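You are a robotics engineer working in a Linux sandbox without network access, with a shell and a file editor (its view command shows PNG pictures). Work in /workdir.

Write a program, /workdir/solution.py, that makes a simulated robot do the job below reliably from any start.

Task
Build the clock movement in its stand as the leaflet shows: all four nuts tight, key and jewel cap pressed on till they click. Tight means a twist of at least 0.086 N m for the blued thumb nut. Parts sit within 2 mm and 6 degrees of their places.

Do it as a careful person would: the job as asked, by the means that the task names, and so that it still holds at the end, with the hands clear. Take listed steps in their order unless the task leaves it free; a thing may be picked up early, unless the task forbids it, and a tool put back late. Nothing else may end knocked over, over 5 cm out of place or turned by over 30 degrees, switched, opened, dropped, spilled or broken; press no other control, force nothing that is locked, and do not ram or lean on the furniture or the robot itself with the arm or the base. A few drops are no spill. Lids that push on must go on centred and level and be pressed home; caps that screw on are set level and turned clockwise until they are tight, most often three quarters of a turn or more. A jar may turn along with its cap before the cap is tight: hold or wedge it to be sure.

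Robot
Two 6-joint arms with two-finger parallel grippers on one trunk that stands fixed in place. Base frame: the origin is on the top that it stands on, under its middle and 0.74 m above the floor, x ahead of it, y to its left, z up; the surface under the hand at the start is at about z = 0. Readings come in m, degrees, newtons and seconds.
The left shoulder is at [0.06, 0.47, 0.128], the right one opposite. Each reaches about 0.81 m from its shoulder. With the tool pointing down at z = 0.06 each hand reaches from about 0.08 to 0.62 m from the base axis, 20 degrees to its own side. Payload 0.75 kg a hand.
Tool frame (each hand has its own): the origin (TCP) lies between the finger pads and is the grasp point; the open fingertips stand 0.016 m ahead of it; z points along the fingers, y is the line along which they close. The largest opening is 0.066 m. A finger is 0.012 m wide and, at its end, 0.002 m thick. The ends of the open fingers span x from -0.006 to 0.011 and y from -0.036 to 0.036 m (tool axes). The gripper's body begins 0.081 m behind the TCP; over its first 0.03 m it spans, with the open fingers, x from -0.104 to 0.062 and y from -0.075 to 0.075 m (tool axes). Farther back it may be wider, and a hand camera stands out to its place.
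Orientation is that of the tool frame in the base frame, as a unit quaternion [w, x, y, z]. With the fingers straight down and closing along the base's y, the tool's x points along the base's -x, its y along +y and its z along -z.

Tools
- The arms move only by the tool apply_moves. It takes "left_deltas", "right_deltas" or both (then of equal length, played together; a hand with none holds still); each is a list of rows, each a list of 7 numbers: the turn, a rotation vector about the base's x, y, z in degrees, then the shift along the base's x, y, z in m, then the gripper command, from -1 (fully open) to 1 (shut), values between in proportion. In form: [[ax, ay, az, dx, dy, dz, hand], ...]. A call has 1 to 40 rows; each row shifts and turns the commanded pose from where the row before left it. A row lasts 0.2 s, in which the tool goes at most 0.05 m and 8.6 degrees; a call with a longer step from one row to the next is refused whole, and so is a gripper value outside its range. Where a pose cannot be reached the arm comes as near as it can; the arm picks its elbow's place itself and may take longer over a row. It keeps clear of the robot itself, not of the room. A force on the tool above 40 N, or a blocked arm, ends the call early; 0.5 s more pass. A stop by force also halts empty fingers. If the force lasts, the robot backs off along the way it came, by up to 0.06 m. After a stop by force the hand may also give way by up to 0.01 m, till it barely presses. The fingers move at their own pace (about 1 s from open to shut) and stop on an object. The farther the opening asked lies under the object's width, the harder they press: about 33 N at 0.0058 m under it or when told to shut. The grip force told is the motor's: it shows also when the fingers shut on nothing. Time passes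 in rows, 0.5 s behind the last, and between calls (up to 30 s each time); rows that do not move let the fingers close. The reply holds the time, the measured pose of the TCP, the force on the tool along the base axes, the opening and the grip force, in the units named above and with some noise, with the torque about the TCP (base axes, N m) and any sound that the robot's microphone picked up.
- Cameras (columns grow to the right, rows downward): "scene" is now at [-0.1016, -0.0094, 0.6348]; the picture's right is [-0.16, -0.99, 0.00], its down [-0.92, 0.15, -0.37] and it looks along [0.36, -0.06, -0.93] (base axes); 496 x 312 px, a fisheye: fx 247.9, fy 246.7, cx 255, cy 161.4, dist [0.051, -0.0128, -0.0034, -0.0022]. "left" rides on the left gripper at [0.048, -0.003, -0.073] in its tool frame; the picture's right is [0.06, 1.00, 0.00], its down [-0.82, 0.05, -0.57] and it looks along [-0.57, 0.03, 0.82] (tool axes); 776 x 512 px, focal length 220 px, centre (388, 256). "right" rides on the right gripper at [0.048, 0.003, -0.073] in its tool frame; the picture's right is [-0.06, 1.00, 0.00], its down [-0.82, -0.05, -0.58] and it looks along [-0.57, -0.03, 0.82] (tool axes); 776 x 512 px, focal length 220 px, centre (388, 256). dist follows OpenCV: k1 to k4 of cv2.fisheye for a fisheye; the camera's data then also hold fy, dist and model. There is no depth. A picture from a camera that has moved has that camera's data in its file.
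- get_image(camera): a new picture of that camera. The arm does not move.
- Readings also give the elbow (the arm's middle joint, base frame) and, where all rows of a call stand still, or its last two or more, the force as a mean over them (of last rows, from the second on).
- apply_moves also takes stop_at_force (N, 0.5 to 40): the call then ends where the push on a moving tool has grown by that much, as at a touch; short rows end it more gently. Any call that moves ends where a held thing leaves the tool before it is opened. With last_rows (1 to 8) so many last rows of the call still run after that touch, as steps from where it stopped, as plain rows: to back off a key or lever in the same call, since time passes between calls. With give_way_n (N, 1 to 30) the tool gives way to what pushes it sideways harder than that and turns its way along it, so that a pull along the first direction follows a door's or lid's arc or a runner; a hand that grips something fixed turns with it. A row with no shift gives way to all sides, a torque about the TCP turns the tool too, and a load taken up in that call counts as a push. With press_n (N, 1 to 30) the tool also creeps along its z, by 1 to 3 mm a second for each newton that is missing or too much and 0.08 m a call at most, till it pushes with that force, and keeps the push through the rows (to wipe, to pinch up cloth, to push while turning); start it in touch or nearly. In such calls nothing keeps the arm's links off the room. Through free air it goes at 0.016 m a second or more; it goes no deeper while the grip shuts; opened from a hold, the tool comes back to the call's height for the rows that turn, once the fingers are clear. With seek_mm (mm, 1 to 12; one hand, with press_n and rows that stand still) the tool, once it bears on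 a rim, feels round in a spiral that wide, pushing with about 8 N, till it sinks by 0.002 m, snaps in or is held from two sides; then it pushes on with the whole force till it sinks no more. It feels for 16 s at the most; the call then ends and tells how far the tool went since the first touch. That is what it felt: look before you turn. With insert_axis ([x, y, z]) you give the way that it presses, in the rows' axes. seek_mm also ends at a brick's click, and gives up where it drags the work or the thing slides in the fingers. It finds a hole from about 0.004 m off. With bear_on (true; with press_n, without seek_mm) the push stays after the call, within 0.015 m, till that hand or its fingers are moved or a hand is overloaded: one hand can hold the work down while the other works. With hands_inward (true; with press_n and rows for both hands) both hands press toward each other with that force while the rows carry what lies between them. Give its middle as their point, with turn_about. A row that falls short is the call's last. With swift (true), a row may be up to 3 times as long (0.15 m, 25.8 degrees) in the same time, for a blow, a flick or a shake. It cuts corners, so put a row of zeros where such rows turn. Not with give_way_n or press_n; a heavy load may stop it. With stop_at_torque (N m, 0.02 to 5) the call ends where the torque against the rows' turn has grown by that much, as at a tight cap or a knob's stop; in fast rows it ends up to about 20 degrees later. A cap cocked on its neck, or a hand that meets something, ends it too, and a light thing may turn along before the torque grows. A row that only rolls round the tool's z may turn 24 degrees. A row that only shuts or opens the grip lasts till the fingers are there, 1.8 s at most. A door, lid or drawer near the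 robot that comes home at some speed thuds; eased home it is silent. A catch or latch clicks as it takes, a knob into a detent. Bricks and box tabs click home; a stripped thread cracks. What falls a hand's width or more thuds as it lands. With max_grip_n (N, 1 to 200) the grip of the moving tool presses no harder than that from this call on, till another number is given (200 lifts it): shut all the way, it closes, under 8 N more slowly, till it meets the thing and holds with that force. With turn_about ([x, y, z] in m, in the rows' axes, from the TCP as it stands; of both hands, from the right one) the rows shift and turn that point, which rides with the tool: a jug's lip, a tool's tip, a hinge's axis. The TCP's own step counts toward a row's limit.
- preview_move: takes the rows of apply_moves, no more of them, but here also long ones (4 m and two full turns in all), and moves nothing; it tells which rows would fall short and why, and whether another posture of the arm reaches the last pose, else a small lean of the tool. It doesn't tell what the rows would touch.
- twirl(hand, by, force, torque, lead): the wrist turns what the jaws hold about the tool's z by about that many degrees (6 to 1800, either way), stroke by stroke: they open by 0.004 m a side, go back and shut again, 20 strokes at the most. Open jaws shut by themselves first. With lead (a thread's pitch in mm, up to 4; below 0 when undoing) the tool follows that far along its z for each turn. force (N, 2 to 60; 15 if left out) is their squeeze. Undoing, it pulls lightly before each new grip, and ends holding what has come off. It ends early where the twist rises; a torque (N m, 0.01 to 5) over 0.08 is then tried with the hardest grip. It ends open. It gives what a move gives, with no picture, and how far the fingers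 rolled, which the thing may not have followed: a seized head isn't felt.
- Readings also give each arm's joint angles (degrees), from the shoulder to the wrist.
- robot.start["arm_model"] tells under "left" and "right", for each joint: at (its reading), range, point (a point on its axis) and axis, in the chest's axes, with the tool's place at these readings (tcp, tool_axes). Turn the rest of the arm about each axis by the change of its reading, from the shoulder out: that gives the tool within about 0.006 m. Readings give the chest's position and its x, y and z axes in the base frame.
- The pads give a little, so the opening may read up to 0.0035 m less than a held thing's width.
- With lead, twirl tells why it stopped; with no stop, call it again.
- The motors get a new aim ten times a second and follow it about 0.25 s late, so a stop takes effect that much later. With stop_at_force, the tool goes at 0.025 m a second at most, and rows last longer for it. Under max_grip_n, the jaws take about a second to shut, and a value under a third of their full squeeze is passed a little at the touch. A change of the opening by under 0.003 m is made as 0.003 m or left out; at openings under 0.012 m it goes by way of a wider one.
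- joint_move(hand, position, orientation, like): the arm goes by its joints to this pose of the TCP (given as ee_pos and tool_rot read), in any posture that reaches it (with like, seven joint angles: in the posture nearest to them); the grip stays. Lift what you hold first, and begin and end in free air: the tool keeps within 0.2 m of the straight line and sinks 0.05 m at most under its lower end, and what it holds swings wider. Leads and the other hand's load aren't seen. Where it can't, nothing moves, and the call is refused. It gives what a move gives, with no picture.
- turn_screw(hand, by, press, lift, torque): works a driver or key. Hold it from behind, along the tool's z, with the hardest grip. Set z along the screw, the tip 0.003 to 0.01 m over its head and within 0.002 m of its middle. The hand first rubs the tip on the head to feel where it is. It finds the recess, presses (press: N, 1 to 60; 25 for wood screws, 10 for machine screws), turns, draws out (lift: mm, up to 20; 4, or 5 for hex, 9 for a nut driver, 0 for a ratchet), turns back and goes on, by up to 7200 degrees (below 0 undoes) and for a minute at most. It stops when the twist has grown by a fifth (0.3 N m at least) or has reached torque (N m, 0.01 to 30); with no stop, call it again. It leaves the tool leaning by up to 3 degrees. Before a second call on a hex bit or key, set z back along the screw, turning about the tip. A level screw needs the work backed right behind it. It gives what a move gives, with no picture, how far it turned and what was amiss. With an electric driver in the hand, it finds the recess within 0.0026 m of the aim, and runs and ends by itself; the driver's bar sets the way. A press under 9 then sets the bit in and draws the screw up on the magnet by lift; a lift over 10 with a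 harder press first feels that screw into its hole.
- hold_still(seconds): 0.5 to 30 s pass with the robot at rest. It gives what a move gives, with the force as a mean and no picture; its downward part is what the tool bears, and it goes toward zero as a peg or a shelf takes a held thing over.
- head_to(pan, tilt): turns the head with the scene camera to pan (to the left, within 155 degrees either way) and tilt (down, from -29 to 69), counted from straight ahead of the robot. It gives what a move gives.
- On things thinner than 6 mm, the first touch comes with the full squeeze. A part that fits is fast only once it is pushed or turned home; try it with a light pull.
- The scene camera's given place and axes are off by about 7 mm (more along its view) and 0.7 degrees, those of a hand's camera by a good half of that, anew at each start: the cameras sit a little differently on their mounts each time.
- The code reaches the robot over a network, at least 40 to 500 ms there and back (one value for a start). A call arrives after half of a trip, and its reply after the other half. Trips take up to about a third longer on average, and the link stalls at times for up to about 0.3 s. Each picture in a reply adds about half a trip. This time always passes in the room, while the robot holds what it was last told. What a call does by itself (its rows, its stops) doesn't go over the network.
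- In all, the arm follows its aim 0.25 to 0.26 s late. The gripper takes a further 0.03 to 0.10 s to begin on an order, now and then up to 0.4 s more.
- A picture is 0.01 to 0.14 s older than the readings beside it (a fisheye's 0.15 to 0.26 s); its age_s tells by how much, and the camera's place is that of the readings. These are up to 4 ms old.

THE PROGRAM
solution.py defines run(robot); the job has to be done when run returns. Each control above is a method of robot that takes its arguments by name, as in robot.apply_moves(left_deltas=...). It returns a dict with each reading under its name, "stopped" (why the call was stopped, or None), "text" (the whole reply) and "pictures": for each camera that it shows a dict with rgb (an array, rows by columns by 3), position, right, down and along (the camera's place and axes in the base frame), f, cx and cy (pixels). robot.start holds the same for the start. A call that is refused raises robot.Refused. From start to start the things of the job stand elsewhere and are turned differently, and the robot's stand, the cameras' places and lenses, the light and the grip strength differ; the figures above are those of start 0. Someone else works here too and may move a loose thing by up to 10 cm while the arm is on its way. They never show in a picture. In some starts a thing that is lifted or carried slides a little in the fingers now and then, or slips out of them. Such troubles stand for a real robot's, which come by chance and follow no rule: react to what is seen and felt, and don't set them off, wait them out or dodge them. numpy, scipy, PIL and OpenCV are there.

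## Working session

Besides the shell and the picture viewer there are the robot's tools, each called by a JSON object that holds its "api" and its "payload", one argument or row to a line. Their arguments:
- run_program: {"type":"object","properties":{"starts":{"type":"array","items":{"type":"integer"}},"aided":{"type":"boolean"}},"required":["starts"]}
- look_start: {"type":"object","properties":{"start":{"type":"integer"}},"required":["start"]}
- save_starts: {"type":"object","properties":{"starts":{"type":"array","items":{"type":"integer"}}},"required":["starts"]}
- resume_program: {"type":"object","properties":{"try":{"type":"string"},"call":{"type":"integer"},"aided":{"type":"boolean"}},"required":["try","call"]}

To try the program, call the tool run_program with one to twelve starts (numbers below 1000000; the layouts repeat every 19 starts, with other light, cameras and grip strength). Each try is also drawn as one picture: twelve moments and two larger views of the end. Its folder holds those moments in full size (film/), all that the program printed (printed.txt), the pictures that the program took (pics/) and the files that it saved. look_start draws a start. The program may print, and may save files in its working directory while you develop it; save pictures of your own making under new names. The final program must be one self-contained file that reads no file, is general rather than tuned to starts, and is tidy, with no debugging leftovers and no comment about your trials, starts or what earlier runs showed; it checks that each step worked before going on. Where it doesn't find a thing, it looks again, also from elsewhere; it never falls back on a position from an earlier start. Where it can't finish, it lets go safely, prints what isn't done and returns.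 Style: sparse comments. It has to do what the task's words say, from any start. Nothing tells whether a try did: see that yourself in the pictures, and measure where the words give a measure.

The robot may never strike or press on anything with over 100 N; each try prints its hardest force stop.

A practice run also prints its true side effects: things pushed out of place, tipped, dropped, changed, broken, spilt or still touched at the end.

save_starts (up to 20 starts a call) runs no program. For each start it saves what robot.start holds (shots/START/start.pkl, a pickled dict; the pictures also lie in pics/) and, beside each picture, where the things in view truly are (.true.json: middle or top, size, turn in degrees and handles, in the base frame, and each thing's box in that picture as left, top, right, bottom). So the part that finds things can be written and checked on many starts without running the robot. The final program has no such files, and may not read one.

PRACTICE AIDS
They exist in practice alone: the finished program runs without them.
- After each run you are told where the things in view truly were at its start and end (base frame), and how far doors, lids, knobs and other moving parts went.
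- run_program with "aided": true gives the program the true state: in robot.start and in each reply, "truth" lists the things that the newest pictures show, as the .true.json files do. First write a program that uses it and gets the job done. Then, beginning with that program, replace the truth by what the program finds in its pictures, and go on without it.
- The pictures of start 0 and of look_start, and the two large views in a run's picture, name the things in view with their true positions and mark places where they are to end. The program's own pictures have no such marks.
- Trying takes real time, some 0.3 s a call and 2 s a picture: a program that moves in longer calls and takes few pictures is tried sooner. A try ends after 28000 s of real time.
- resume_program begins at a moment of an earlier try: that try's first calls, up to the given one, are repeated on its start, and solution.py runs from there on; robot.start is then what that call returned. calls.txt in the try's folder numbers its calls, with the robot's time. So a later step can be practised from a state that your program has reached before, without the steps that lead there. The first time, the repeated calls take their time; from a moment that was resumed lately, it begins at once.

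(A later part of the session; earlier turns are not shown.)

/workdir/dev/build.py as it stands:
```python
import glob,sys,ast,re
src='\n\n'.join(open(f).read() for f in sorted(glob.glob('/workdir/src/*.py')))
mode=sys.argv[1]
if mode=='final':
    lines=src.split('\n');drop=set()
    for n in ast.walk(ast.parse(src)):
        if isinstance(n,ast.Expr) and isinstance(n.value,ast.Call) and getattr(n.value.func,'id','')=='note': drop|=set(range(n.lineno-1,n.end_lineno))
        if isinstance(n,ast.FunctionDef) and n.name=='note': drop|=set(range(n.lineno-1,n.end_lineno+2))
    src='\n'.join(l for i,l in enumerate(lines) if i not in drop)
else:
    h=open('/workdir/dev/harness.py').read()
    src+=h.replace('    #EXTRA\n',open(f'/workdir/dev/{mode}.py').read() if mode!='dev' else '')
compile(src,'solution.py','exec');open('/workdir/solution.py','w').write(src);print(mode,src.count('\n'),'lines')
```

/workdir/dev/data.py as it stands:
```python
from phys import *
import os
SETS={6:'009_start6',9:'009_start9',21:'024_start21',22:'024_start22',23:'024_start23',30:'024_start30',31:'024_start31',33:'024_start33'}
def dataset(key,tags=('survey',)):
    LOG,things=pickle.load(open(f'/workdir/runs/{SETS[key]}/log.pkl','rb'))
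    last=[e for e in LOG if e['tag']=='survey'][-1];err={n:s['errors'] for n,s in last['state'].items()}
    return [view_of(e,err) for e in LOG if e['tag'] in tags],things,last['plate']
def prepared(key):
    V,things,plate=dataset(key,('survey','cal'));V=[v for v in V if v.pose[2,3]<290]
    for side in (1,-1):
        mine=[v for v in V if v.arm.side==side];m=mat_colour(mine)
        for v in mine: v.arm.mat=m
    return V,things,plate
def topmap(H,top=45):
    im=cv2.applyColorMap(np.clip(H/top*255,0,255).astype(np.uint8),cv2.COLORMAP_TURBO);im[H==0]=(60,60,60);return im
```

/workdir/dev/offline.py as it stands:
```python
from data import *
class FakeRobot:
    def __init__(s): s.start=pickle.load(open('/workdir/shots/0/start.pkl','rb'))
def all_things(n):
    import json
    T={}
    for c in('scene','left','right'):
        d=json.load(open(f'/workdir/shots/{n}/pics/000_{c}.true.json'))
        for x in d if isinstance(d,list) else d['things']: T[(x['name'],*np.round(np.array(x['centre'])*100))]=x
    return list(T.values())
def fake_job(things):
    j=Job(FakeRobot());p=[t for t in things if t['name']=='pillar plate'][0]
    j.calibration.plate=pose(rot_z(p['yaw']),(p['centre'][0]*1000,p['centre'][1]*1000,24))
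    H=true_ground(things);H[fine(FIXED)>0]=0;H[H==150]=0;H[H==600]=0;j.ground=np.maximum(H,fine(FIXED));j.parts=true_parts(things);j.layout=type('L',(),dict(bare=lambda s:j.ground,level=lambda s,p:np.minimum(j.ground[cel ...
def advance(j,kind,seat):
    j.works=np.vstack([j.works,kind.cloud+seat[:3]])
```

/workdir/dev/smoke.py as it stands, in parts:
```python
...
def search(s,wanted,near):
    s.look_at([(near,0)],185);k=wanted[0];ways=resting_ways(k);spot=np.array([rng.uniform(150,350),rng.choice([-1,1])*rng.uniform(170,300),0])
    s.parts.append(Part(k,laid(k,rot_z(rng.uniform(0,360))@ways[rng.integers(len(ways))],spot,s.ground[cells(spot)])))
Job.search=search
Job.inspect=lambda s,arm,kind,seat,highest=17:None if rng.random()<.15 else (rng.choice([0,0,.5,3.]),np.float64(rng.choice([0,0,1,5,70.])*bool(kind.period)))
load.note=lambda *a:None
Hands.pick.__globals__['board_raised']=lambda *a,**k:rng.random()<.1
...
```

```bash
cd /workdir; cat src/k_job.py
```

```text
SQUAT, AWKWARD = 21, 6.0


class Job(Hands):
    """The assembly, step by step, with a check after each."""

    def __init__(self, robot):
        super().__init__(robot)
        self.todo = [(kind, seat) for kind in ORDER for seat in kind.seats]
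        self.surveys, self.misses, self.failed, self.flaws = 0, 0, [], []
        self.arm, self.part = self.arms[0], None

    def build(self):
        self.find_all(self.calibrate())
        while self.todo:
            kind, seat = self.todo[0]
            if kind is BALANCE:
                with contextlib.suppress(Mishap):
                    if abs(self.square_anchor()) > 6:
                        self.flaws.append("the pallet anchor is askew")
            self.install(kind, seat)
            self.done.append(self.todo.pop(0))
            self.works, self.built = np.vstack([self.works, kind.cloud + seat[:3]]), assembly(self.done)

    def find_all(self, views=(), bar=FAIR):
        self.survey([kind for kind, _ in self.todo], self.surveys, views, bar)
        self.surveys += 1

    def install(self, kind, seat):
        self.failed, self.sounds = [], ""
        placed, lost, upset = False, None, False
        for _ in range(14):
            try:
                if upset:
                    placed, lost = self.recover(kind, seat, placed)
                    upset = False
                if not placed:
                    self.ensure_known(kind, lost)
                    lost = None
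                    placed = self.bring(kind, seat)
                if placed and self.secure(kind, seat):
                    return
            except Mishap as mishap:
                print(f"Trying again: {mishap}.")
                upset = not isinstance(mishap, Surprise)
        raise Unfinished(f"the {kind.name} could not be fitted")

    def ensure_known(self, kind, lost):
        """Looks for a lost part where it was last, and for a missing one all over the bench."""
        if lost is not None:
            self.search([kind], lost)
        for bar in (FAIR, FAIR - 0.05, FAIR - 0.1):
            if any(part.kind is kind for part in self.parts):
                return
            self.find_all(bar=bar)
            for part in self.parts:
                part.dropped = part.kind is kind and lost is not None
        if not any(part.kind is kind for part in self.parts):
            raise Unfinished(f"the {kind.name} was not found")

    def bring(self, kind, seat):
        """Puts a part on its pin and returns True, or only moves it to where it is better to get at."""
        part, plan, direct = self.choose(kind, seat)
        if plan is None or self.misses > 3:
            self.misses = 0
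            self.drag(part)
            return False
        note(kind.name, 'at', part.middle.round(), 'tilt', round(part.tilt), plan.arm.name, plan.grasp.yaw, plan.grasp.pitch, 'cost', round(plan.cost, 1), 'direct' if direct else ('RELAY', plan.goal[:3, 3].round(), round(angle_between(plan.goal[:3, 2], UP))))
        self.part, self.arm = part, plan.arm
        self.failed.append((plan.arm, plan.grasp.pitch))
        self.misses += 1
        hold = self.pick(part, plan)
        self.misses = 0
        if any(joints_for(plan.arm.side, hold.tool_for(shifted(plan.goal, UP * rise)), 594) is None for rise in (0, 60)):
            anew = direct and self.seatings(kind, seat, [(plan.arm, hold.grasp, (0, 0))], Room(self.heights()))
            if not anew:
                raise Mishap(f"the {kind.name} has turned in the fingers")
            hold.plan = anew[0]
        if direct:
            self.put_on(hold, seat)
            return True
        self.set_down(hold, plan.goal)
        self.failed.pop()
        return False

    def options(self, part, room, pitches=PITCHES):
        cloud = part.cloud()
        foot = cloud[cloud[:, 2].argmin()]
        sunk = UP * np.clip(self.layout.level(foot + lattice(4, 4)).min() - foot[2] + 1.5 * (part.tilt > 30), 0, 5)
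        source = Site(shifted(part.squared(), sunk), room, 60, cloud + sunk, part.kind is ANCHOR and part.tilt < 10)
        grips = part.kind.grips + UNDERSIDE_GRIPS.get(part.kind, []) * (pitches is UNDERHAND)
        options = [(arm, grasp, (take[0] + 3 * self.failed.count((arm, grasp.pitch)), *take[1:]))
                   for arm, grasp, take in takes(self.arms, part.kind, source, grips, pitches)]
        return sorted(options, key=lambda option: option[1].cost + option[2][0])

    def seat_site(self, kind, seat, room):
        return Site(shifted(self.seat_pose(seat), UP * 2 * bool(kind.crown)), room, 70)

    def direct(self, part, seat, room):
        """The best plan straight to the seat; a squat part is only brought there with the hand near upright."""
        pitches = [pitch for pitch in PITCHES if -40 < pitch < 50 or part.kind.height > SQUAT]
        return self.seatings(part.kind, seat, self.options(part, room, pitches), room)

    def seatings(self, kind, seat, options, room):
        found = plans(options, self.seat_site(kind, seat, room), kind.spins)
        if kind in LOOSE and all(plan.cost > AWKWARD for plan in found):
            # The pin holds it upright at any turn, which is put right afterwards.
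            for plan in plans(options[:60], Site(shifted(self.seat_pose(seat), UP * LOOSE[kind]), room, 60), range(0, 360, 15)):
                plan.cost, plan.short = plan.cost + 4, LOOSE[kind]
                found.append(plan)
        return sorted((plan for plan in found if plan.sees_plate(seat[3] - seat[2] + 22 - plan.short)), key=lambda plan: plan.cost)[:1]

    def choose(self, kind, seat):
        """The part and plan for this seat; the plan may lead to a stop on the way."""
        parts = sorted((part for part in self.parts if part.kind is kind), key=lambda part: part.tilt)
        for ground in (self.ground, self.layout.bare()):
            rooms = {part: Room(self.heights(part, ground)) for part in parts}
            ways = [(plan.cost, part, plan, True) for part in parts for plan in self.direct(part, seat, rooms[part])]
            for part, room in rooms.items():
                if all(cost > AWKWARD for cost, *_ in ways):
                    options = self.options(part, room) + self.options(part, room, UNDERHAND)
                    ways += [(cost + 2, part, plan, False) for cost, plan in self.relays(part, seat, options, room)]
                    ways = ways or [(99, part, plan, False) for plan in self.rightings(part, options, room)]
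            if ways:
                return min(ways, key=lambda way: way[0])[1:]
        return parts[0], None, False

    def drag(self, part):
        """Draws a part that cannot be gripped toward the open mat with the shut fingertips."""
        cloud, room = part.cloud(), Room(self.heights(part, self.layout.bare()))
        crown = cloud[np.argmax(cloud[:, 2] - np.hypot(*(cloud - part.middle)[:, :2].T))]
        tools = [pose(axes, crown - axes @ TIP) for axes in itertools.starmap(hand_axes, itertools.product(range(0, 360, 30), PITCHES))]
        costs = [(strain(arm, tool, 50), room.crowding(tool, 0, 0), 4 * tool[2, 2], arm, tool) for arm in self.arms for tool in tools]
        costs, spots = [cost for cost in costs if None not in cost[:2]], self.free_spots(part, part.middle)
        if not costs or not spots:
            raise Unfinished(f"the {part.kind.name} cannot be got at")
        *_, arm, tool = min(costs, key=lambda cost: sum(cost[:3]))
        note('drag', part.kind.name, crown.round(), round(part.tilt), '->', spots[0], arm.name, tool[:3, 2].round(1))
        self.part, self.arm = part, arm
        self.park(self.other(arm))
        arm.grip = 1.0
        self.travel(arm, shifted(tool, UP * 50))
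        descent = Descent(arm)
        for height in (15, 3, -3):
            descent.reach(shifted(tool, UP * height), 1.2, 1.5)
        arm.line(shifted(arm.tool, 35 * unit((spots[0] - crown) * [1, 1, 0])), speed=4)
        arm.lift(55)
        arm.set_opening(66)
        self.parts.remove(part)
        self.search([part.kind], part.middle)

    def free_spots(self, part, near):
        """Places on the bare mat with room for a part and the fingers, the handiest first."""
        room = cv2.distanceTransform(np.uint8(self.heights(part) < 1), cv2.DIST_L2, 5)
        spots = lattice(330, 20) + [self.plate[0, 3] - 40, self.plate[1, 3] / 2, 0]
        spots = spots[spots[:, 0] > 90]
        space = room[cells(spots)] - part.kind.radius
        cost = np.linalg.norm((spots - near)[:, :2], axis=1) + 8 * np.maximum(55 - space, 0)
        chosen = []
        for spot in spots[np.argsort(cost)][space[np.argsort(cost)] > 3]:
            if all(norm(spot - other) > 50 for other in chosen):
                chosen.append(spot)
        return chosen[:8]

    def stops(self, kind, options, spot, room):
        """The best plan for each attitude in which a part can be left lying on a spot."""
        for way in [np.eye(3)] + resting_ways(kind)[:int(kind.height > SQUAT)]:
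            tilt = angle_between(way[:, 2], UP)
            for yaw in range(0, 360, 30) if kind.period or tilt > 5 else [0]:
                where = laid(kind, rot_z(yaw) @ way, spot, 0)
                for plan in plans(options, Site(where, room, 60), kind.spins if kind.period or tilt < 5 else (0, 180))[:1]:
                    plan.cost += tilt / 20 + 6 * (kind is ANCHOR and tilt < 5)
                    yield plan

    def relays(self, part, seat, options, room):
        """Plans that leave the part on a spot from which it can go to its seat, with the cost of both legs."""
        found = []
        for spot in self.free_spots(part, np.array([self.plate[0, 3] - 60, 0, 0])) if options else []:
            for first in sorted(self.stops(part.kind, options, spot, room), key=lambda plan: plan.cost)[:12]:
                found += [(first.cost + second.cost, first) for second in self.direct(Part(part.kind, first.goal), seat, room)]
            if len(found) > 5:
                break
        return found

    def rightings(self, part, options, room):
        spots = self.free_spots(part, np.array([self.plate[0, 3] - 60, part.middle[1] / 2, 0]))[:4]
        return next(filter(None, (righting_plans(options, part.kind, room, spot) for spot in spots)), [])[:1]

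    def examine(self, kind, seat):
        """Like inspect, from other sides too if need be."""
        state = self.inspect(self.arm, kind, seat)
        for swivel in (0, 50, -50):
            if state is None:
                state = self.inspect(self.face_plate(self.seat_pose(seat)[:3, 3], swivel), kind, seat)
        return state

    def face_plate(self, point, swivel):
        above = self.headroom()
        for arm in sorted(self.arms, key=lambda arm: arm.side * point[1]):
            tool = self.viewpoint(arm, point, 150, swivel, above)
            if tool is not None:
                self.park(self.other(arm))
                self.travel(arm, tool)
                self.arm = arm
                break
        return self.arm

    def secure(self, kind, seat):
        """Checks the part on its pin and does what it still needs; True once it is home."""
        tight = False
        if kind is KEY:
            self.approach(seat, UP * 40, kind.headings)
        for _ in range(7):
            state = self.examine(kind, seat)
            if state is None:
                raise Mishap(f"the {kind.name} is not on its pin")
            height, askew = state
            if kind is NUT:
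                if tight and height < 2.2:
                    return True
                tight = self.tighten(seat, height)
            elif kind is ANCHOR and height < 1.5 and abs(askew) < 25:
                self.square_anchor()
                return True
            elif kind.crown and self.clicked and height < 2:
                if abs(askew) > 6:
                    self.flaws.append(f"the {kind.name} is askew")
                return True
            elif abs(askew) > 3 or height > 1.8 and not kind.crown:
                self.adjust(kind, seat, height, askew)
            elif kind.crown:
                self.press(kind, seat, height)
            else:
                return True
        if height > 3:
            raise Unfinished(f"the {kind.name} does not go home")
        self.flaws.append(f"a {kind.name} may not be home")
        return True

    def adjust(self, kind, seat, height, askew):
        """Takes hold of a part on its pin again, turns it true and works it down."""
        part, room = Part(kind, self.seat_pose(seat) @ pose(rot_z(askew), UP * height)), Room(self.heights())
        angles, pivot = np.linspace(0, -askew, int(abs(askew) / 12) + 2), part.pose[:3, 3]

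        def turned(tool, angle):
            return pose(rot_z(angle), pivot - rot_z(angle) @ pivot) @ tool

        found = [plan for plan in plans(self.options(part, room), self.seat_site(kind, seat, room), [0])
                 if all(strain(plan.arm, turned(part.pose @ plan.grasp.tool, angle), 20) is not None for angle in angles)]
        if not found:
            raise Unfinished(f"the {kind.name} cannot be set right")
        plan = found[0]
        plan.source, self.arm = part.squared(), plan.arm
        hold = self.take_hold(part, plan, seat)
        arm, descent, start = plan.arm, Descent(plan.arm), plan.arm.tool
        stuck = height > 1.8 and kind not in LOOSE
        if kind is ANCHOR:
            arm.lift(max(LOOSE[kind] + 3 - height, 0))
        for angle in (5, -5, -askew) if stuck else (*angles[1:], -askew):
            for _ in range(2):
                descent.step(gap(turned(start, angle), arm.tool), 0.6 * height * (stuck and arm.force[2] < 15), 0.8)
        note('   adjust', round(height, 1), round(askew, 1), plan.grasp.pitch, gap(arm.tool, turned(start, -askew)).round(1))
        if kind is ANCHOR:
            descent.reach(shifted(turned(start, -askew), UP * (3 - height)), 1.5, 1.5)
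        self.let_go(hold)

    def recover(self, kind, seat, placed):
        """Frees the hand and takes stock: whether the part is on its pin, and else where it was lost."""
        arm, hold, part = self.arm, self.hold, self.part
        if hold and hold.firm and not placed:
            arm.lift(40)
            self.put_aside(hold)
            lost = None
        else:
            self.hold = None
            arm.set_opening(min(arm.width + 14, 66))
            arm.lift(55)
            arm.set_opening(66)
            lost = part.middle
            if part in self.parts:
                self.parts.remove(part)
        if lost is None or inside_stand(self.plate, lost, 40):
            self.calibration.commit(3)
            if self.learn_from(self.look(self.face_plate(self.plate[:3, 3], 0))) is None:
                self.calibration.commit(40)
                self.find_plate(self.arm, [self.plate])
                self.calibration.commit()
            if lost is not None and self.examine(kind, seat):
                return True, None
        return False, lost

    def put_aside(self, hold):
        room, options = Room(self.heights()), [(hold.arm, hold.grasp, (0, 0))]
        for spot in self.free_spots(hold.part, hold.arm.tool[:3, 3]):
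            found = list(self.stops(hold.kind, options, spot, room)) or righting_plans(options, hold.kind, room, spot)
            if found:
                hold.plan = min(found, key=lambda plan: plan.cost)
                return self.set_down(hold, hold.plan.goal)
        raise Unfinished("there is no free place")

    def withdraw(self):
        """Leaves nothing in the fingers and takes the hands away."""
        if self.hold and self.hold.firm:
            with contextlib.suppress(Mishap, Unfinished):
                self.put_aside(self.hold)
        for arm in self.arms:
            arm.set_opening(min(arm.width + 14, 66))
            self.park(arm)


def inside_stand(plate, point, margin):
    return (np.abs(apply(inverse(plate), point)[:2]) < np.array([88, 50]) + margin).all()


def run(robot):
    job = Job(robot)
    try:
        job.build()
        print(f"The movement is built, but {' and '.join(job.flaws)}." if job.flaws else "The movement is built.")
    except (Unfinished, Mishap, robot.Refused, ValueError, cv2.error) as problem:
        print(f"Stopped: {problem}. Not done: {', '.join(kind.name for kind, _ in job.todo)}.")
        note(__import__('traceback').format_exc())
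    job.withdraw()
```

```bash
cd /workdir/dev; python - <<'E'
s=open('smoke.py').read()
s=s.replace("Job.search=search\n","Job.search=search\nJob.survey=lambda s,w,*a:search(s,w,np.array([200,200,0.]))\n")
open('smoke.py','w').write(s)
E
timeout 560 python -u smoke.py 1 2>&1 | tail -8; cd ..; python dev/build.py loose; wc solution.py
```

```text
Trying again: the pillar is not in the fingers.
Trying again: the cross bridge was caught on a peg.
Trying again: the straight bridge is not in the fingers.
Trying again: the thumb nut is not in the fingers.
Trying again: the thumb nut is not in the fingers.
Trying again: the thumb nut was caught on a peg.
Trying again: the ratchet wheel is not in the fingers.
done 1106 ['the winding key is askew']
loose 2586 lines
  2586  15359 125901 solution.py
```

{"api": "run_program", "payload": {
  "starts": [125,126,117,119,122,124],
  "aided": true
}}

```text
start 125: the program ran to its end; ended at 3635 s after 2064 calls; force stops 0; side effects: none; picture: runs/041_start125/film.png
truly, at the start (base frame, m): spring barrel middle [0.1, -0.129, 0.01], turned -41.0 degrees; large clock wheel middle [0.182, 0.001, 0.019], turned -118.0 degrees; medium clock wheel middle [0.382, 0.295, 0.027], turned 85.0 degrees; small clock wheel middle [0.374, 0.107, 0.019], turned 48.0 degrees; escape wheel middle [0.484, 0.117, 0.019], turned 174.0 degrees; pallet anchor middle [0.125, 0.255, 0.019], turned 89.0 degrees; brass pillar middle [0.421, -0.322, 0.019], turned -153.0 degrees; brass pillar middle [0.263, -0.376, 0.019], turned 61.0 degrees; brass pillar middle [0.417, -0.235, 0.019], turned 37.0 degrees; straight bridge middle [0.43, 0.04, 0.02], turned -90.0 degrees; cross bridge middle [0.43, -0.057, 0.021],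 turned -90.0 degrees; ratchet wheel middle [0.227, 0.151, 0.01], turned 103.0 degrees; balance wheel middle [0.171, 0.2, 0.005], turned -115.0 degrees; blued thumb nut middle [0.407, -0.173, 0.006], turned -113.0 degrees; blued thumb nut middle [0.496, -0.24, 0.006], turned -171.0 degrees; blued thumb nut middle [0.357, -0.116, 0.006], turned -82.0 degrees
truly, at the end (base frame, m): spring barrel middle [0.29, 0.05, 0.034], turned 18.0 degrees; large clock wheel middle [0.29, 0.022, 0.043], turned -119.0 degrees; medium clock wheel middle [0.29, -0.002, 0.043], turned 53.0 degrees; small clock wheel middle [0.29, -0.024, 0.043], turned 33.0 degrees; escape wheel middle [0.29, -0.043, 0.043], turned 128.0 degrees; pallet anchor middle [0.29, -0.058, 0.043], turned -91.0 degrees; brass pillar middle [0.323, -0.014, 0.043], turned 82.0 degrees; brass pillar middle [0.257, -0.013, 0.043], turned 12.0 degrees; straight bridge middle [0.29, 0.05, 0.064], turned -90.0 degrees; cross bridge middle [0.29, -0.02, 0.064], turned -90.0 degrees; ratchet wheel middle [0.29, 0.05, 0.071], turned -121.0 degrees; balance wheel middle [0.29, -0.062, 0.071], turned -163.0 degrees; blued thumb nut middle [0.257, -0.013, 0.072], turned -139.0 degrees; blued thumb nut middle [0.257, 0.05, 0.072], turned -169.0 degrees; blued thumb nut middle [0.323, -0.013, 0.072], turned -110.0 degrees; blued thumb nut middle [0.323, 0.05, 0.072], turned -158.0 degrees
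The movement is built.
real 2390 s 218 pics

start 126: the program ran to its end; ended at 5464 s after 3197 calls; force stops 0; side effects: none; picture: runs/041_start126/film.png
truly, at the start (base frame, m): spring barrel middle [0.099, 0.15, 0.01], turned -170.0 degrees; large clock wheel middle [0.438, 0.202, 0.019], turned 107.0 degrees; medium clock wheel middle [0.329, 0.234, 0.027], turned 66.0 degrees; small clock wheel middle [0.478, 0.298, 0.019], turned 81.0 degrees; escape wheel middle [0.355, 0.058, 0.019], turned -20.0 degrees; pallet anchor middle [0.294, 0.173, 0.027], turned -31.0 degrees; brass pillar middle [0.406, -0.34, 0.019], turned 61.0 degrees; brass pillar middle [0.154, -0.171, 0.019], turned 44.0 degrees; brass pillar middle [0.337, -0.276, 0.019], turned 132.0 degrees; straight bridge middle [0.394, -0.003, 0.02], turned -89.0 degrees; cross bridge middle [0.397, -0.099, 0.021], turned -89.0 degrees; ratchet wheel middle [0.143, -0.035, 0.004], turned 169.0 degrees; balance wheel middle [0.059, 0.306, 0.005], turned 176.0 degrees; blued thumb nut middle [0.223, -0.345, 0.014], turned 54.0 degrees; blued thumb nut middle [0.32, -0.135, 0.006], turned -105.0 degrees; blued thumb nut middle [0.183, -0.339, 0.014], turned -175.0 degrees
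truly, at the end (base frame, m): spring barrel middle [0.24, 0.0, 0.034], turned -64.0 degrees; large clock wheel middle [0.24, -0.029, 0.043], turned 64.0 degrees; medium clock wheel middle [0.239, -0.053, 0.043], turned 36.0 degrees; small clock wheel middle [0.24, -0.075, 0.043], turned 35.0 degrees; escape wheel middle [0.239, -0.094, 0.043], turned -5.0 degrees; pallet anchor middle [0.24, -0.108, 0.043], turned -91.0 degrees; brass pillar middle [0.207, -0.064, 0.043], turned 106.0 degrees; brass pillar middle [0.273, -0.064, 0.043], turned 40.0 degrees; straight bridge middle [0.24, -0.001, 0.064], turned -90.0 degrees; cross bridge middle [0.24, -0.071, 0.064], turned -90.0 degrees; ratchet wheel middle [0.239, 0.0, 0.071], turned -144.0 degrees; balance wheel middle [0.239, -0.113, 0.071], turned 55.0 degrees; blued thumb nut middle [0.273, -0.064, 0.072], turned -46.0 degrees; blued thumb nut middle [0.207, 0.0, 0.072], turned 169.0 degrees; blued thumb nut middle [0.273, 0.0, 0.072], turned 107.0 degrees; blued thumb nut middle [0.207, -0.064, 0.072], turned -104.0 degrees
Trying again: the pallet anchor is not in the fingers.
Trying again: the fingers did not get down beside the pallet anchor.
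Trying again: the pallet anchor is not in the fingers.
Trying again: the pallet anchor is not in the fingers.
Trying again: the pallet anchor is not in the fingers.
Trying again: the pallet anchor is not in the fingers.
Trying again: the fingers did not get down beside the pallet anchor.
Trying again: the pallet anchor is not in the fingers.
Trying again: the thumb nut is not where it was.
Trying again: the thumb nut is not where it was.
Trying again: the thumb nut is not where it was.
Trying again: the balance wheel is not in the fingers.
The movement is built.
real 3864 s 509 pics

start 117: the program ran to its end; ended at 3257 s after 2110 calls; force stops 0; side effects: none; picture: runs/041_start117/film.png
truly, at the start (base frame, m): spring barrel middle [0.136, 0.191, 0.01], turned -84.0 degrees; large clock wheel middle [0.055, 0.248, 0.019], turned -84.0 degrees; medium clock wheel middle [0.174, 0.061, 0.019], turned 3.0 degrees; small clock wheel middle [0.275, 0.121, 0.019], turned 65.0 degrees; escape wheel middle [0.373, 0.366, 0.019], turned -39.0 degrees; pallet anchor middle [0.454, 0.327, 0.019], turned -43.0 degrees; brass pillar middle [0.447, -0.16, 0.019], turned -51.0 degrees; brass pillar middle [0.341, -0.328, 0.027], turned 50.0 degrees; brass pillar middle [0.359, -0.084, 0.019], turned 150.0 degrees; straight bridge middle [0.43, 0.04, 0.02], turned -90.0 degrees; cross bridge middle [0.43, -0.057, 0.021], turned -90.0 degrees; ratchet wheel middle [0.395, 0.189, 0.012], turned 37.0 degrees; balance wheel middle [0.258, 0.278, 0.014], turned 120.0 degrees; blued thumb nut middle [0.378, -0.164, 0.009], turned -76.0 degrees; blued thumb nut middle [0.075, -0.139, 0.006], turned 1.0 degrees; winding key middle [0.329, 0.235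, 0.013], turned -53.0 degrees
truly, at the end (base frame, m): spring barrel middle [0.29, 0.051, 0.034], turned -69.0 degrees; large clock wheel middle [0.29, 0.022, 0.043], turned -51.0 degrees; medium clock wheel middle [0.29, -0.002, 0.043], turned -7.0 degrees; small clock wheel middle [0.29, -0.024, 0.043], turned 57.0 degrees; escape wheel middle [0.29, -0.043, 0.043], turned -113.0 degrees; pallet anchor middle [0.29, -0.058, 0.043], turned -91.0 degrees; brass pillar middle [0.322, 0.05, 0.043], turned -83.0 degrees; brass pillar middle [0.257, -0.013, 0.043], turned 82.0 degrees; brass pillar middle [0.322, -0.013, 0.043], turned 174.0 degrees; brass pillar middle [0.257, 0.051, 0.043], turned 51.0 degrees; straight bridge middle [0.29, 0.05, 0.064], turned -90.0 degrees; cross bridge middle [0.29, -0.02, 0.064], turned -90.0 degrees; ratchet wheel middle [0.29, 0.051, 0.071], turned 83.0 degrees; balance wheel middle [0.29, -0.062, 0.071], turned 8.0 degrees; blued thumb nut middle [0.257, -0.013, 0.072], turned 117.0 degrees; blued thumb nut middle [0.323, -0.013, 0.072], turned -160.0 degrees
Trying again: the thumb nut is not where it was.
Trying again: the balance wheel was caught on a peg.
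Trying again: the balance wheel is not in the fingers.
The movement is built, but the winding key is askew.
real 2275 s 256 pics

start 119: the program ran to its end; ended at 4834 s after 3127 calls; force stops 0; side effects: none; picture: runs/041_start119/film.png
truly, at the start (base frame, m): spring barrel middle [0.234, 0.115, 0.017], turned -15.0 degrees; large clock wheel middle [0.557, 0.204, 0.019], turned -58.0 degrees; medium clock wheel middle [0.377, 0.177, 0.027], turned 176.0 degrees; small clock wheel middle [0.158, -0.113, 0.019], turned -33.0 degrees; escape wheel middle [0.187, 0.226, 0.019], turned 158.0 degrees; pallet anchor middle [0.471, 0.264, 0.019], turned 131.0 degrees; brass pillar middle [0.486, -0.31, 0.019], turned -14.0 degrees; brass pillar middle [0.074, -0.175, 0.019], turned 160.0 degrees; brass pillar middle [0.388, -0.277, 0.019], turned -150.0 degrees; brass pillar middle [0.453, -0.198, 0.027], turned 61.0 degrees; straight bridge middle [0.438, 0.011, 0.02], turned -91.0 degrees; cross bridge middle [0.436, -0.086, 0.021], turned -91.0 degrees; ratchet wheel middle [0.327, 0.291, 0.004], turned 65.0 degrees; balance wheel middle [0.272, 0.314, 0.005], turned -70.0 degrees; blued thumb nut middle [0.241, -0.28, 0.014], turned -155.0 degrees; blued thumb nut middle [0.413, -0.238, 0.006], turned 38.0 degrees
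truly, at the end (base frame, m): spring barrel middle [0.29, 0.001, 0.034], turned 122.0 degrees; large clock wheel middle [0.29, -0.028, 0.043], turned -114.0 degrees; medium clock wheel middle [0.29, -0.052, 0.043], turned 144.0 degrees; small clock wheel middle [0.289, -0.074, 0.043], turned -62.0 degrees; escape wheel middle [0.289, -0.093, 0.043], turned -24.0 degrees; pallet anchor middle [0.289, -0.108, 0.043], turned -88.0 degrees; brass pillar middle [0.323, -0.063, 0.043], turned 38.0 degrees; brass pillar middle [0.323, 0.0, 0.043], turned 95.0 degrees; brass pillar middle [0.257, 0.0, 0.043], turned -120.0 degrees; brass pillar middle [0.257, -0.063, 0.043], turned 67.0 degrees; straight bridge middle [0.29, 0.0, 0.064], turned -90.0 degrees; cross bridge middle [0.29, -0.07, 0.064], turned -90.0 degrees; ratchet wheel middle [0.29, 0.001, 0.071], turned 52.0 degrees; balance wheel middle [0.29, -0.112, 0.071], turned 156.0 degrees; blued thumb nut middle [0.257, 0.0, 0.072], turned -167.0 degrees; blued thumb nut middle [0.257, -0.063, 0.072], turned 28.0 degrees
Trying again: the escape wheel has turned in the fingers.
Trying again: the escape wheel is not in the fingers.
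Trying again: the escape wheel is not where it was.
Trying again: the escape wheel is not where it was.
Trying again: the escape wheel is not where it was.
Trying again: the escape wheel is not where it was.
Trying again: the escape wheel is not in the fingers.
Trying again: the winding key did not go on its pin.
The movement is built, but the winding key is askew.
real 2960 s 440 pics

start 122: the program ran to its end; ended at 3174 s after 2104 calls; force stops 0; side effects: none; picture: runs/041_start122/film.png
truly, at the start (base frame, m): spring barrel middle [0.497, 0.202, 0.01], turned -102.0 degrees; large clock wheel middle [0.15, -0.029, 0.019], turned 172.0 degrees; medium clock wheel middle [0.268, 0.061, 0.027], turned -139.0 degrees; small clock wheel middle [0.177, 0.059, 0.019], turned 24.0 degrees; escape wheel middle [0.45, 0.015, 0.019], turned -115.0 degrees; pallet anchor middle [0.156, 0.107, 0.019], turned 103.0 degrees; brass pillar middle [0.507, -0.324, 0.019], turned -15.0 degrees; brass pillar middle [0.404, -0.453, 0.019], turned -155.0 degrees; straight bridge middle [0.452, -0.075, 0.02], turned -96.0 degrees; cross bridge middle [0.441, -0.171, 0.021], turned -96.0 degrees; ratchet wheel middle [0.178, 0.261, 0.004], turned 138.0 degrees; balance wheel middle [0.155, -0.123, 0.005], turned 38.0 degrees; blued thumb nut middle [0.389, -0.298, 0.006], turned -31.0 degrees; blued thumb nut middle [0.264, -0.3, 0.014], turned 140.0 degrees; blued thumb nut middle [0.432, -0.349, 0.006], turned -128.0 degrees; winding key middle [0.422, 0.128, 0.013], turned 162.0 degrees
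truly, at the end (base frame, m): spring barrel middle [0.29, -0.05, 0.034], turned -148.0 degrees; large clock wheel middle [0.29, -0.078, 0.043], turned 159.0 degrees; escape wheel middle [0.29, -0.143, 0.043], turned -68.0 degrees; pallet anchor middle [0.289, -0.158, 0.043], turned -89.0 degrees; brass pillar middle [0.257, -0.114, 0.043], turned 143.0 degrees; brass pillar middle [0.323, -0.114, 0.043], turned 53.0 degrees; straight bridge middle [0.29, -0.05, 0.064], turned -90.0 degrees; cross bridge middle [0.29, -0.121, 0.064], turned -90.0 degrees; ratchet wheel middle [0.29, -0.05, 0.071], turned 127.0 degrees; balance wheel middle [0.29, -0.163, 0.071], turned 23.0 degrees; blued thumb nut middle [0.323, -0.114, 0.072], turned -96.0 degrees; blued thumb nut middle [0.257, -0.05, 0.072], turned -25.0 degrees; blued thumb nut middle [0.323, -0.05, 0.072], turned -135.0 degrees; winding key middle [0.29, -0.05, 0.091], turned 90.0 degrees; jewel cap middle [0.29, -0.162, 0.081], turned 136.0 degrees; empty steel case middle [0.264, 0.338, 0.02], turned -60.0 degrees
Trying again: the small wheel is not where it was.
Trying again: the small wheel is not where it was.
The movement is built.
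real 2277 s 236 pics

start 124: the program ran to its end; ended at 3238 s after 1951 calls; force stops 0; side effects: none; picture: runs/041_start124/film.png
truly, at the start (base frame, m): spring barrel middle [0.221, 0.133, 0.017], turned 101.0 degrees; large clock wheel middle [0.295, 0.353, 0.019], turned -65.0 degrees; medium clock wheel middle [0.351, 0.249, 0.027], turned -23.0 degrees; small clock wheel middle [0.163, -0.037, 0.019], turned 72.0 degrees; escape wheel middle [0.47, 0.302, 0.019], turned -78.0 degrees; brass pillar middle [0.25, -0.282, 0.027], turned -60.0 degrees; brass pillar middle [0.167, -0.151, 0.019], turned 112.0 degrees; brass pillar middle [0.091, -0.266, 0.019], turned 143.0 degrees; brass pillar middle [0.186, -0.109, 0.019], turned -13.0 degrees; straight bridge middle [0.459, 0.06, 0.02], turned -96.0 degrees; cross bridge middle [0.45, -0.036, 0.021], turned -96.0 degrees; ratchet wheel middle [0.55, 0.328, 0.004], turned -35.0 degrees; balance wheel middle [0.49, 0.132, 0.005], turned 20.0 degrees; blued thumb nut middle [0.115, 0.025, 0.006], turned -172.0 degrees; blued thumb nut middle [0.286, -0.23, 0.014], turned -54.0 degrees; blued thumb nut middle [0.427, -0.127, 0.006], turned 146.0 degrees
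truly, at the end (base frame, m): spring barrel middle [0.29, 0.05, 0.034], turned -137.0 degrees; large clock wheel middle [0.29, 0.022, 0.043], turned -103.0 degrees; medium clock wheel middle [0.29, -0.003, 0.043], turned -38.0 degrees; small clock wheel middle [0.29, -0.024, 0.043], turned 52.0 degrees; escape wheel middle [0.29, -0.044, 0.043], turned -152.0 degrees; pallet anchor middle [0.289, -0.058, 0.043], turned -90.0 degrees; brass pillar middle [0.256, -0.014, 0.043], turned 88.0 degrees; brass pillar middle [0.322, -0.014, 0.043], turned 140.0 degrees; brass pillar middle [0.323, 0.049, 0.043], turned 55.0 degrees; straight bridge middle [0.29, 0.049, 0.064], turned -90.0 degrees; cross bridge middle [0.289, -0.021, 0.064], turned -90.0 degrees; ratchet wheel middle [0.29, 0.05, 0.071], turned -100.0 degrees; balance wheel middle [0.289, -0.063, 0.071], turned 5.0 degrees; blued thumb nut middle [0.257, 0.05, 0.072], turned -150.0 degrees; blued thumb nut middle [0.323, -0.014, 0.072], turned -67.0 degrees; blued thumb nut middle [0.323, 0.05, 0.072], turned 83.0 degrees
The movement is built.
real 2165 s 202 pics
```

```bash
cd /workdir; python dev/story.py 041_start117 'key' 60 | cut -c1-200; python dev/story.py 041_start119 'key' 90 | grep -v peck| cut -c1-200; python dev/story.py 041_start125 'key|anchor' 90 | grep -v peck| cut -c1-200
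```

```text
245p key [338 243 15] t91 l 90/-55 c6.0 D s.59 s.57 z-0.2/2.1 z0.1/0.1 ##The movement is built, but the winding key i
331p key [475 190 3] t91 l 90/-80 c10.6 >[134 -17 5] 90 s.67 s.65 z0.5/0.9 id1<|>
341p key [147 -7 5] t91 l 90/-62 c7.2 D s.63 s.62 z1.6/1.8 !did not go on its pin. id0<[149 20 6] t91 .45|[149 20 6] t106 .67>
371p key [149 20 6] t106 l 90/-90 c10.0 >[134 -17 5] 90 s.72 s.66 z1.3/-0.2 id0<[150 -7 5] t91 .44|[150 -7 6] t107 .56>
383p key [150 -7 6] t107 l 270/-80 c9.9 >[134 -17 5] 90 s.68 s.66 z0.2/-0.6 id0<[149 -6 4] t91 .45|[149 -6 6] t106 .56>
395p key [149 -6 6] t106 l 90/-80 c9.9 >[134 -17 5] 90 s.69 s.66 z1/-1.7 id0<[149 -7 4] t91 .45|[150 -6 6] t106 .56>
407p key [150 -6 6] t106 l 270/-80 c9.9 >[134 -17 5] 90 s.69 s.66 z-0.2/-0.6 id0<[149 -7 5] t91 .46|[149 -7 6] t107 .55>
419p key [149 -7 6] t107 l 270/-80 c9.9 >[134 -17 5] 90 s.68 s.66 z-0.5/-0.7 id1<|>
429p key [148 -9 6] t90 l 90/-55 c7.9 D s.63 s.6 z-0.3/-0.3 z-0.2/-1.2 ##The movement is built, but the winding key i
89p anchor [129 259 20] t0 l 105/20 c1.5 D s.7 s.72 z0.4/-0.8 z0.3/-3.2
192p key [486 209 5] t91 l 270/100 c11.7 >[135 -12 5] 90 s.66 s.63 z0.4/0.7 id1<|>
202p key [147 -3 5] t91 l 90/-62 c7.1 D s.62 s.61 z1.9/2.6 z-0.5/0.5 z0.8/0.1 ##The movement is built.
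```

```bash
cd /workdir; for r in 117 119; do grep -n '' runs/041_start$r/notes.txt | tail -32 | grep -v -E 'peck' | cut -c1-220; echo; done; grep -v peck runs/041_start125/notes.txt | tail -25 | cut -c1-200
```

```text
525:[2176s 247p 1770m]    sight 0.57 [-0.4  0.5 -0.1 -0.2 -0.2  0.3]
526:[2179s 247p 1777m]    reach [ 0.   0.1  0.2 -0.6  0.3 -0.2] 2.1
527:[2183s 248p 1781m]    raised 0
528:[2183s 248p 1781m]    follow 0 0.54 [-0.2 -0.9 -0.3] [ 0.6 -0.1 -0.1] [0.54 0.53 0.54 0.54 0.54 0.54 0.54 0.54]
529:[2188s 249p 1783m]    follow 0 0.6 [-0.2 -0.2  0.1] [-0.1 -0.  -0.1] [0.6  0.6  0.6  0.6  0.5  0.6  0.61 0.59]
530:[2191s 250p 1785m]    follow 1 0.62 [-4.7  0.2  2.5] [0.3 0.  0.1] [0.57 0.59 0.59 0.58 0.6  0.62 0.62 0.37]
531:[2195s 251p 1789m]    follow 0 0.58 [ 0.4 -0.1 -0. ] [-0.   0.1 -0.1] [0.58 0.58 0.58 0.59 0.57 0.58 0.58 0.59]
550:[2209s 251p 1808m]    lower [0.4 0.1 5.1] 8.0 [0.7 1.5 7.7]
551:[2212s 251p 1809m]    lower [ 0.3 -0.2 -0.8] 6.0 [1.6 0.3 5.7]
552:[2225s 253p 1817m]    inspect 0.55 0.5 [-0.5  0.5 49.   0.3 -0.3  1.8] [0.55 0.55 0.54 0.52 0.29 0.25]
553:[2235s 255p 1832m]    reach [-0.1 -0.1 -0.2 -0.1  0.2  0.1] 0.1
554:[2267s 255p 1845m]    adjust 1.8 49.0 10 [ 0.   0.4 -0.1 -0.4 -0.  -1.1]
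555:[2273s 256p 1849m]    inspect 0.58 0.47 [-0.4  1.  23.   0.1 -0.1 -0. ] [0.58 0.58 0.39 0.33 0.32 0.28]
556:[2273s 256p 1849m] PRINT The movement is built, but the winding key is askew.

725:[2816s 411p 2538m]    lower [ 0.4 -4.3  0.3] 7.6 [ 0.3  0.5 11.6]
726:[2840s 419p 2560m] identify 7 0 [('winding key', array([149.,  -7.,   5.]), 91, np.float64(0.46))] -> [('winding key', array([149.,  -7.,   6.]), 107, np.float64(0.55))]
727:[2841s 419p 2560m] winding key at [149.  -7.   6.] tilt 107 left 270 -80 cost 9.9 ('RELAY', array([134., -17.,   5.]), 90)
728:[2845s 420p 2563m]    sight 0.68 [ 0.1 -2.   0.9 -0.7 -1.4 -1.1]
729:[2847s 421p 2565m]    sight 0.66 [ 0.9 -0.5 -0.2  0.1  0.1  0. ]
730:[2849s 421p 2571m]    reach [-0.   0.1  0.   0.1  0.1 -0.5] -0.7
731:[2852s 422p 2574m]    follow 0 0.59 [ 0.1  0.5 -0. ] [0.  0.2 0.1] [0.59 0.6  0.6  0.52 0.6  0.6  0.6  0.6 ]
732:[2854s 423p 2577m]    follow 0 0.53 [ 0.3  0.  -0.2] [ 0.  0. -0.] [0.53 0.54 0.54 0.53 0.53 0.53 0.54 0.54]
733:[2861s 423p 2588m]    lower [-1.2 -4.3  0.4] -3.1 [-1.6  4.8  0.7]
734:[2861s 423p 2589m]    lower [ 0.3 -4.4  0.2] -0.8 [-0.2 -0.2  3. ]
735:[2877s 429p 2606m] identify 7 1 [] -> []
736:[2878s 429p 2606m] winding key at [148.  -9.   6.] tilt 90 left 90 -55 cost 7.9 direct
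737:[2883s 430p 2609m]    sight 0.63 [-0.2 -0.1 -0.2 -0.2 -0.7 -0.4]
738:[2884s 431p 2611m]    sight 0.6 [ 0.2  0.1 -0.3  0.2  0.1  0.5]
739:[2887s 431p 2618m]    reach [ 0.1  0.1  0.1  0.2  0.7 -0.3] -0.3
740:[2890s 432p 2621m]    follow 0 0.51 [ 0.  -0.2  1.5] [ 0.2 -0.1  0.2] [0.51 0.51 0.51 0.51 0.55 0.5  0.52 0.54]
741:[2898s 433p 2626m]    follow 0 0.6 [-0.2 -0.1 -0.4] [-0.   0.1  0.1] [0.6  0.6  0.6  0.33 0.58 0.6  0.61 0.58]
742:[2901s 434p 2629m]    follow 0 0.64 [-0.2  0.  -0. ] [-0.2  0.1 -0. ] [0.64 0.64 0.64 0.65 0.63 0.65 0.65 0.63]
743:[2906s 435p 2634m]    follow 0 0.62 [-0.   0.4  0.1] [ 0.1 -0.1  0. ] [0.62 0.63 0.63 0.36 0.59 0.61 0.63 0.62]
750:[2911s 435p 2641m]    lower [ 0.4 -0.2  3.3] 0.5 [ 1.4 -2.3  4.4]
751:[2913s 435p 2642m]    lower [ 0.6 -0.2 -0.2] 0.0 [ 1.7 -1.7  3.9]
752:[2921s 437p 2651m]    inspect 0.46 0.49 [ 0.5  0.2 45.3 -0.3  0.2  0.8] [0.46 0.46 0.45 0.45 0.22 0.18]
753:[2930s 439p 2665m]    reach [ 0.  -0.1  0.  -0.1  0.1 -0.2] -1.2
754:[2954s 439p 2676m]    adjust 0.8 45.3 10 [-0.3  0.   0.5 -0.4 -0.3 -0.5]
755:[2958s 440p 2681m]    inspect 0.57 0.45 [-0.3  0.2 24.6  0.1 -0.1  0. ] [0.57 0.56 0.33 0.32 0.32 0.28]
756:[2958s 440p 2681m] PRINT The movement is built, but the winding key is askew.

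[2204s 196p 1694m]    follow 0 0.55 [-0.  -0.1  0.1] [0.1 0.  0. ] [0.55 0.55 0.54 0.46 0.29 0.29 0.26 0.27 0.11]
[2214s 196p 1706m]    lower [-1.3 -6.  -0.1] -4.0 [-0.5  8.2  0.3]
[2237s 202p 1723m] identify 8 1 [] -> []
[2238s 202p 1723m] winding key at [147.  -3.   5.] tilt 91 left 90 -62 cost 7.1 direct
[2243s 203p 1726m]    sight 0.62 [-0.1 -0.2  0.8  0.3 -0.2 -0.2]
[2245s 204p 1728m]    sight 0.61 [ 0.3 -0.  -0.2  0.1  0.1  0.2]
[2251s 204p 1740m]    reach [-0.  -0.2  0.1  1.1 -0.3  1.9] 2.6
[2255s 205p 1743m]    follow 0 0.47 [-0.1 -0.3  0.6] [ 0.6 -0.   0.3] [0.47 0.48 0.48 0.33 0.53 0.48 0.53 0.54]
[2263s 206p 1747m]    follow 0 0.61 [ 0.  -0.4 -0.6] [0.  0.1 0. ] [0.61 0.6  0.6  0.61 0.6  0.61 0.61 0.58]
[2267s 207p 1749m]    follow 0 0.64 [ 0.2  0.2 -0. ] [ 0.  0. -0.] [0.64 0.64 0.64 0.64 0.63 0.64 0.64 0.61]
[2272s 208p 1754m]    follow 0 0.64 [-0.  -0.3  0. ] [-0.1  0.   0.1] [0.64 0.63 0.63 0.63 0.63 0.64 0.64 0.61]
[2278s 208p 1761m]    lower [ 0.7 -0.4  4.9] 0.9 [ 1.6 -0.3  3.3]
[2280s 208p 1762m]    lower [-0.  -0.5  0.4] 0.6 [0.8 0.5 3. ]
[2283s 208p 1763m]    lower [ 0.1 -0.4 -0.8] 1.2 [ 0.8 -1.4  3.6]
[2294s 210p 1769m]    inspect 0.45 0.48 [-0.1  0.4 43.9  0.2 -0.3  2.1] [0.45 0.45 0.44 0.43 0.41 0.3 ]
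[2305s 212p 1783m]    reach [ 0.2 -0.  -0.   0.1 -0.6 -0.5] 0.5
[2333s 212p 1794m]    adjust 2.1 43.9 10 [ 0.3  0.1 -0.3 -0.1 -0.3  0.4]
[2338s 213p 1798m]    inspect 0.44 0.46 [  0.4  -1.1 176.3   0.    0.    1.4] [0.44 0.43 0.42 0.41 0.38 0.32]
[2349s 215p 1812m]    reach [-0.2 -0.1  0.   0.4  0.3  0.8] 0.1
[2359s 215p 1817m]    adjust 1.4 -3.7 10 [-0.1 -0.1  0.  -0.  -0.1 -0.1]
[2363s 216p 1821m]    inspect 0.49 0.47 [0.2 0.5 0.5 0.2 0.2 1.6] [0.49 0.47 0.36 0.31 0.26 0.22]
[2379s 217p 1836m]    press [ 0.2  0.  -0.1  0.5  0.2  0.7] 2.6 [-3.2  5.5  4. ] False None
[2382s 217p 1837m]    press [-0.3 -0.3 -0.2  0.7 -1.4 -0.3] 7.0 [ 1.8 -1.3  8.4] True None
[2388s 218p 1841m]    inspect 0.46 0.51 [ 0.8 -0.3 -0.  -0.1  0.2  0.3] [0.46 0.46 0.43 0.24 0.24 0.2 ]
[2388s 218p 1841m] PRINT The movement is built.
```

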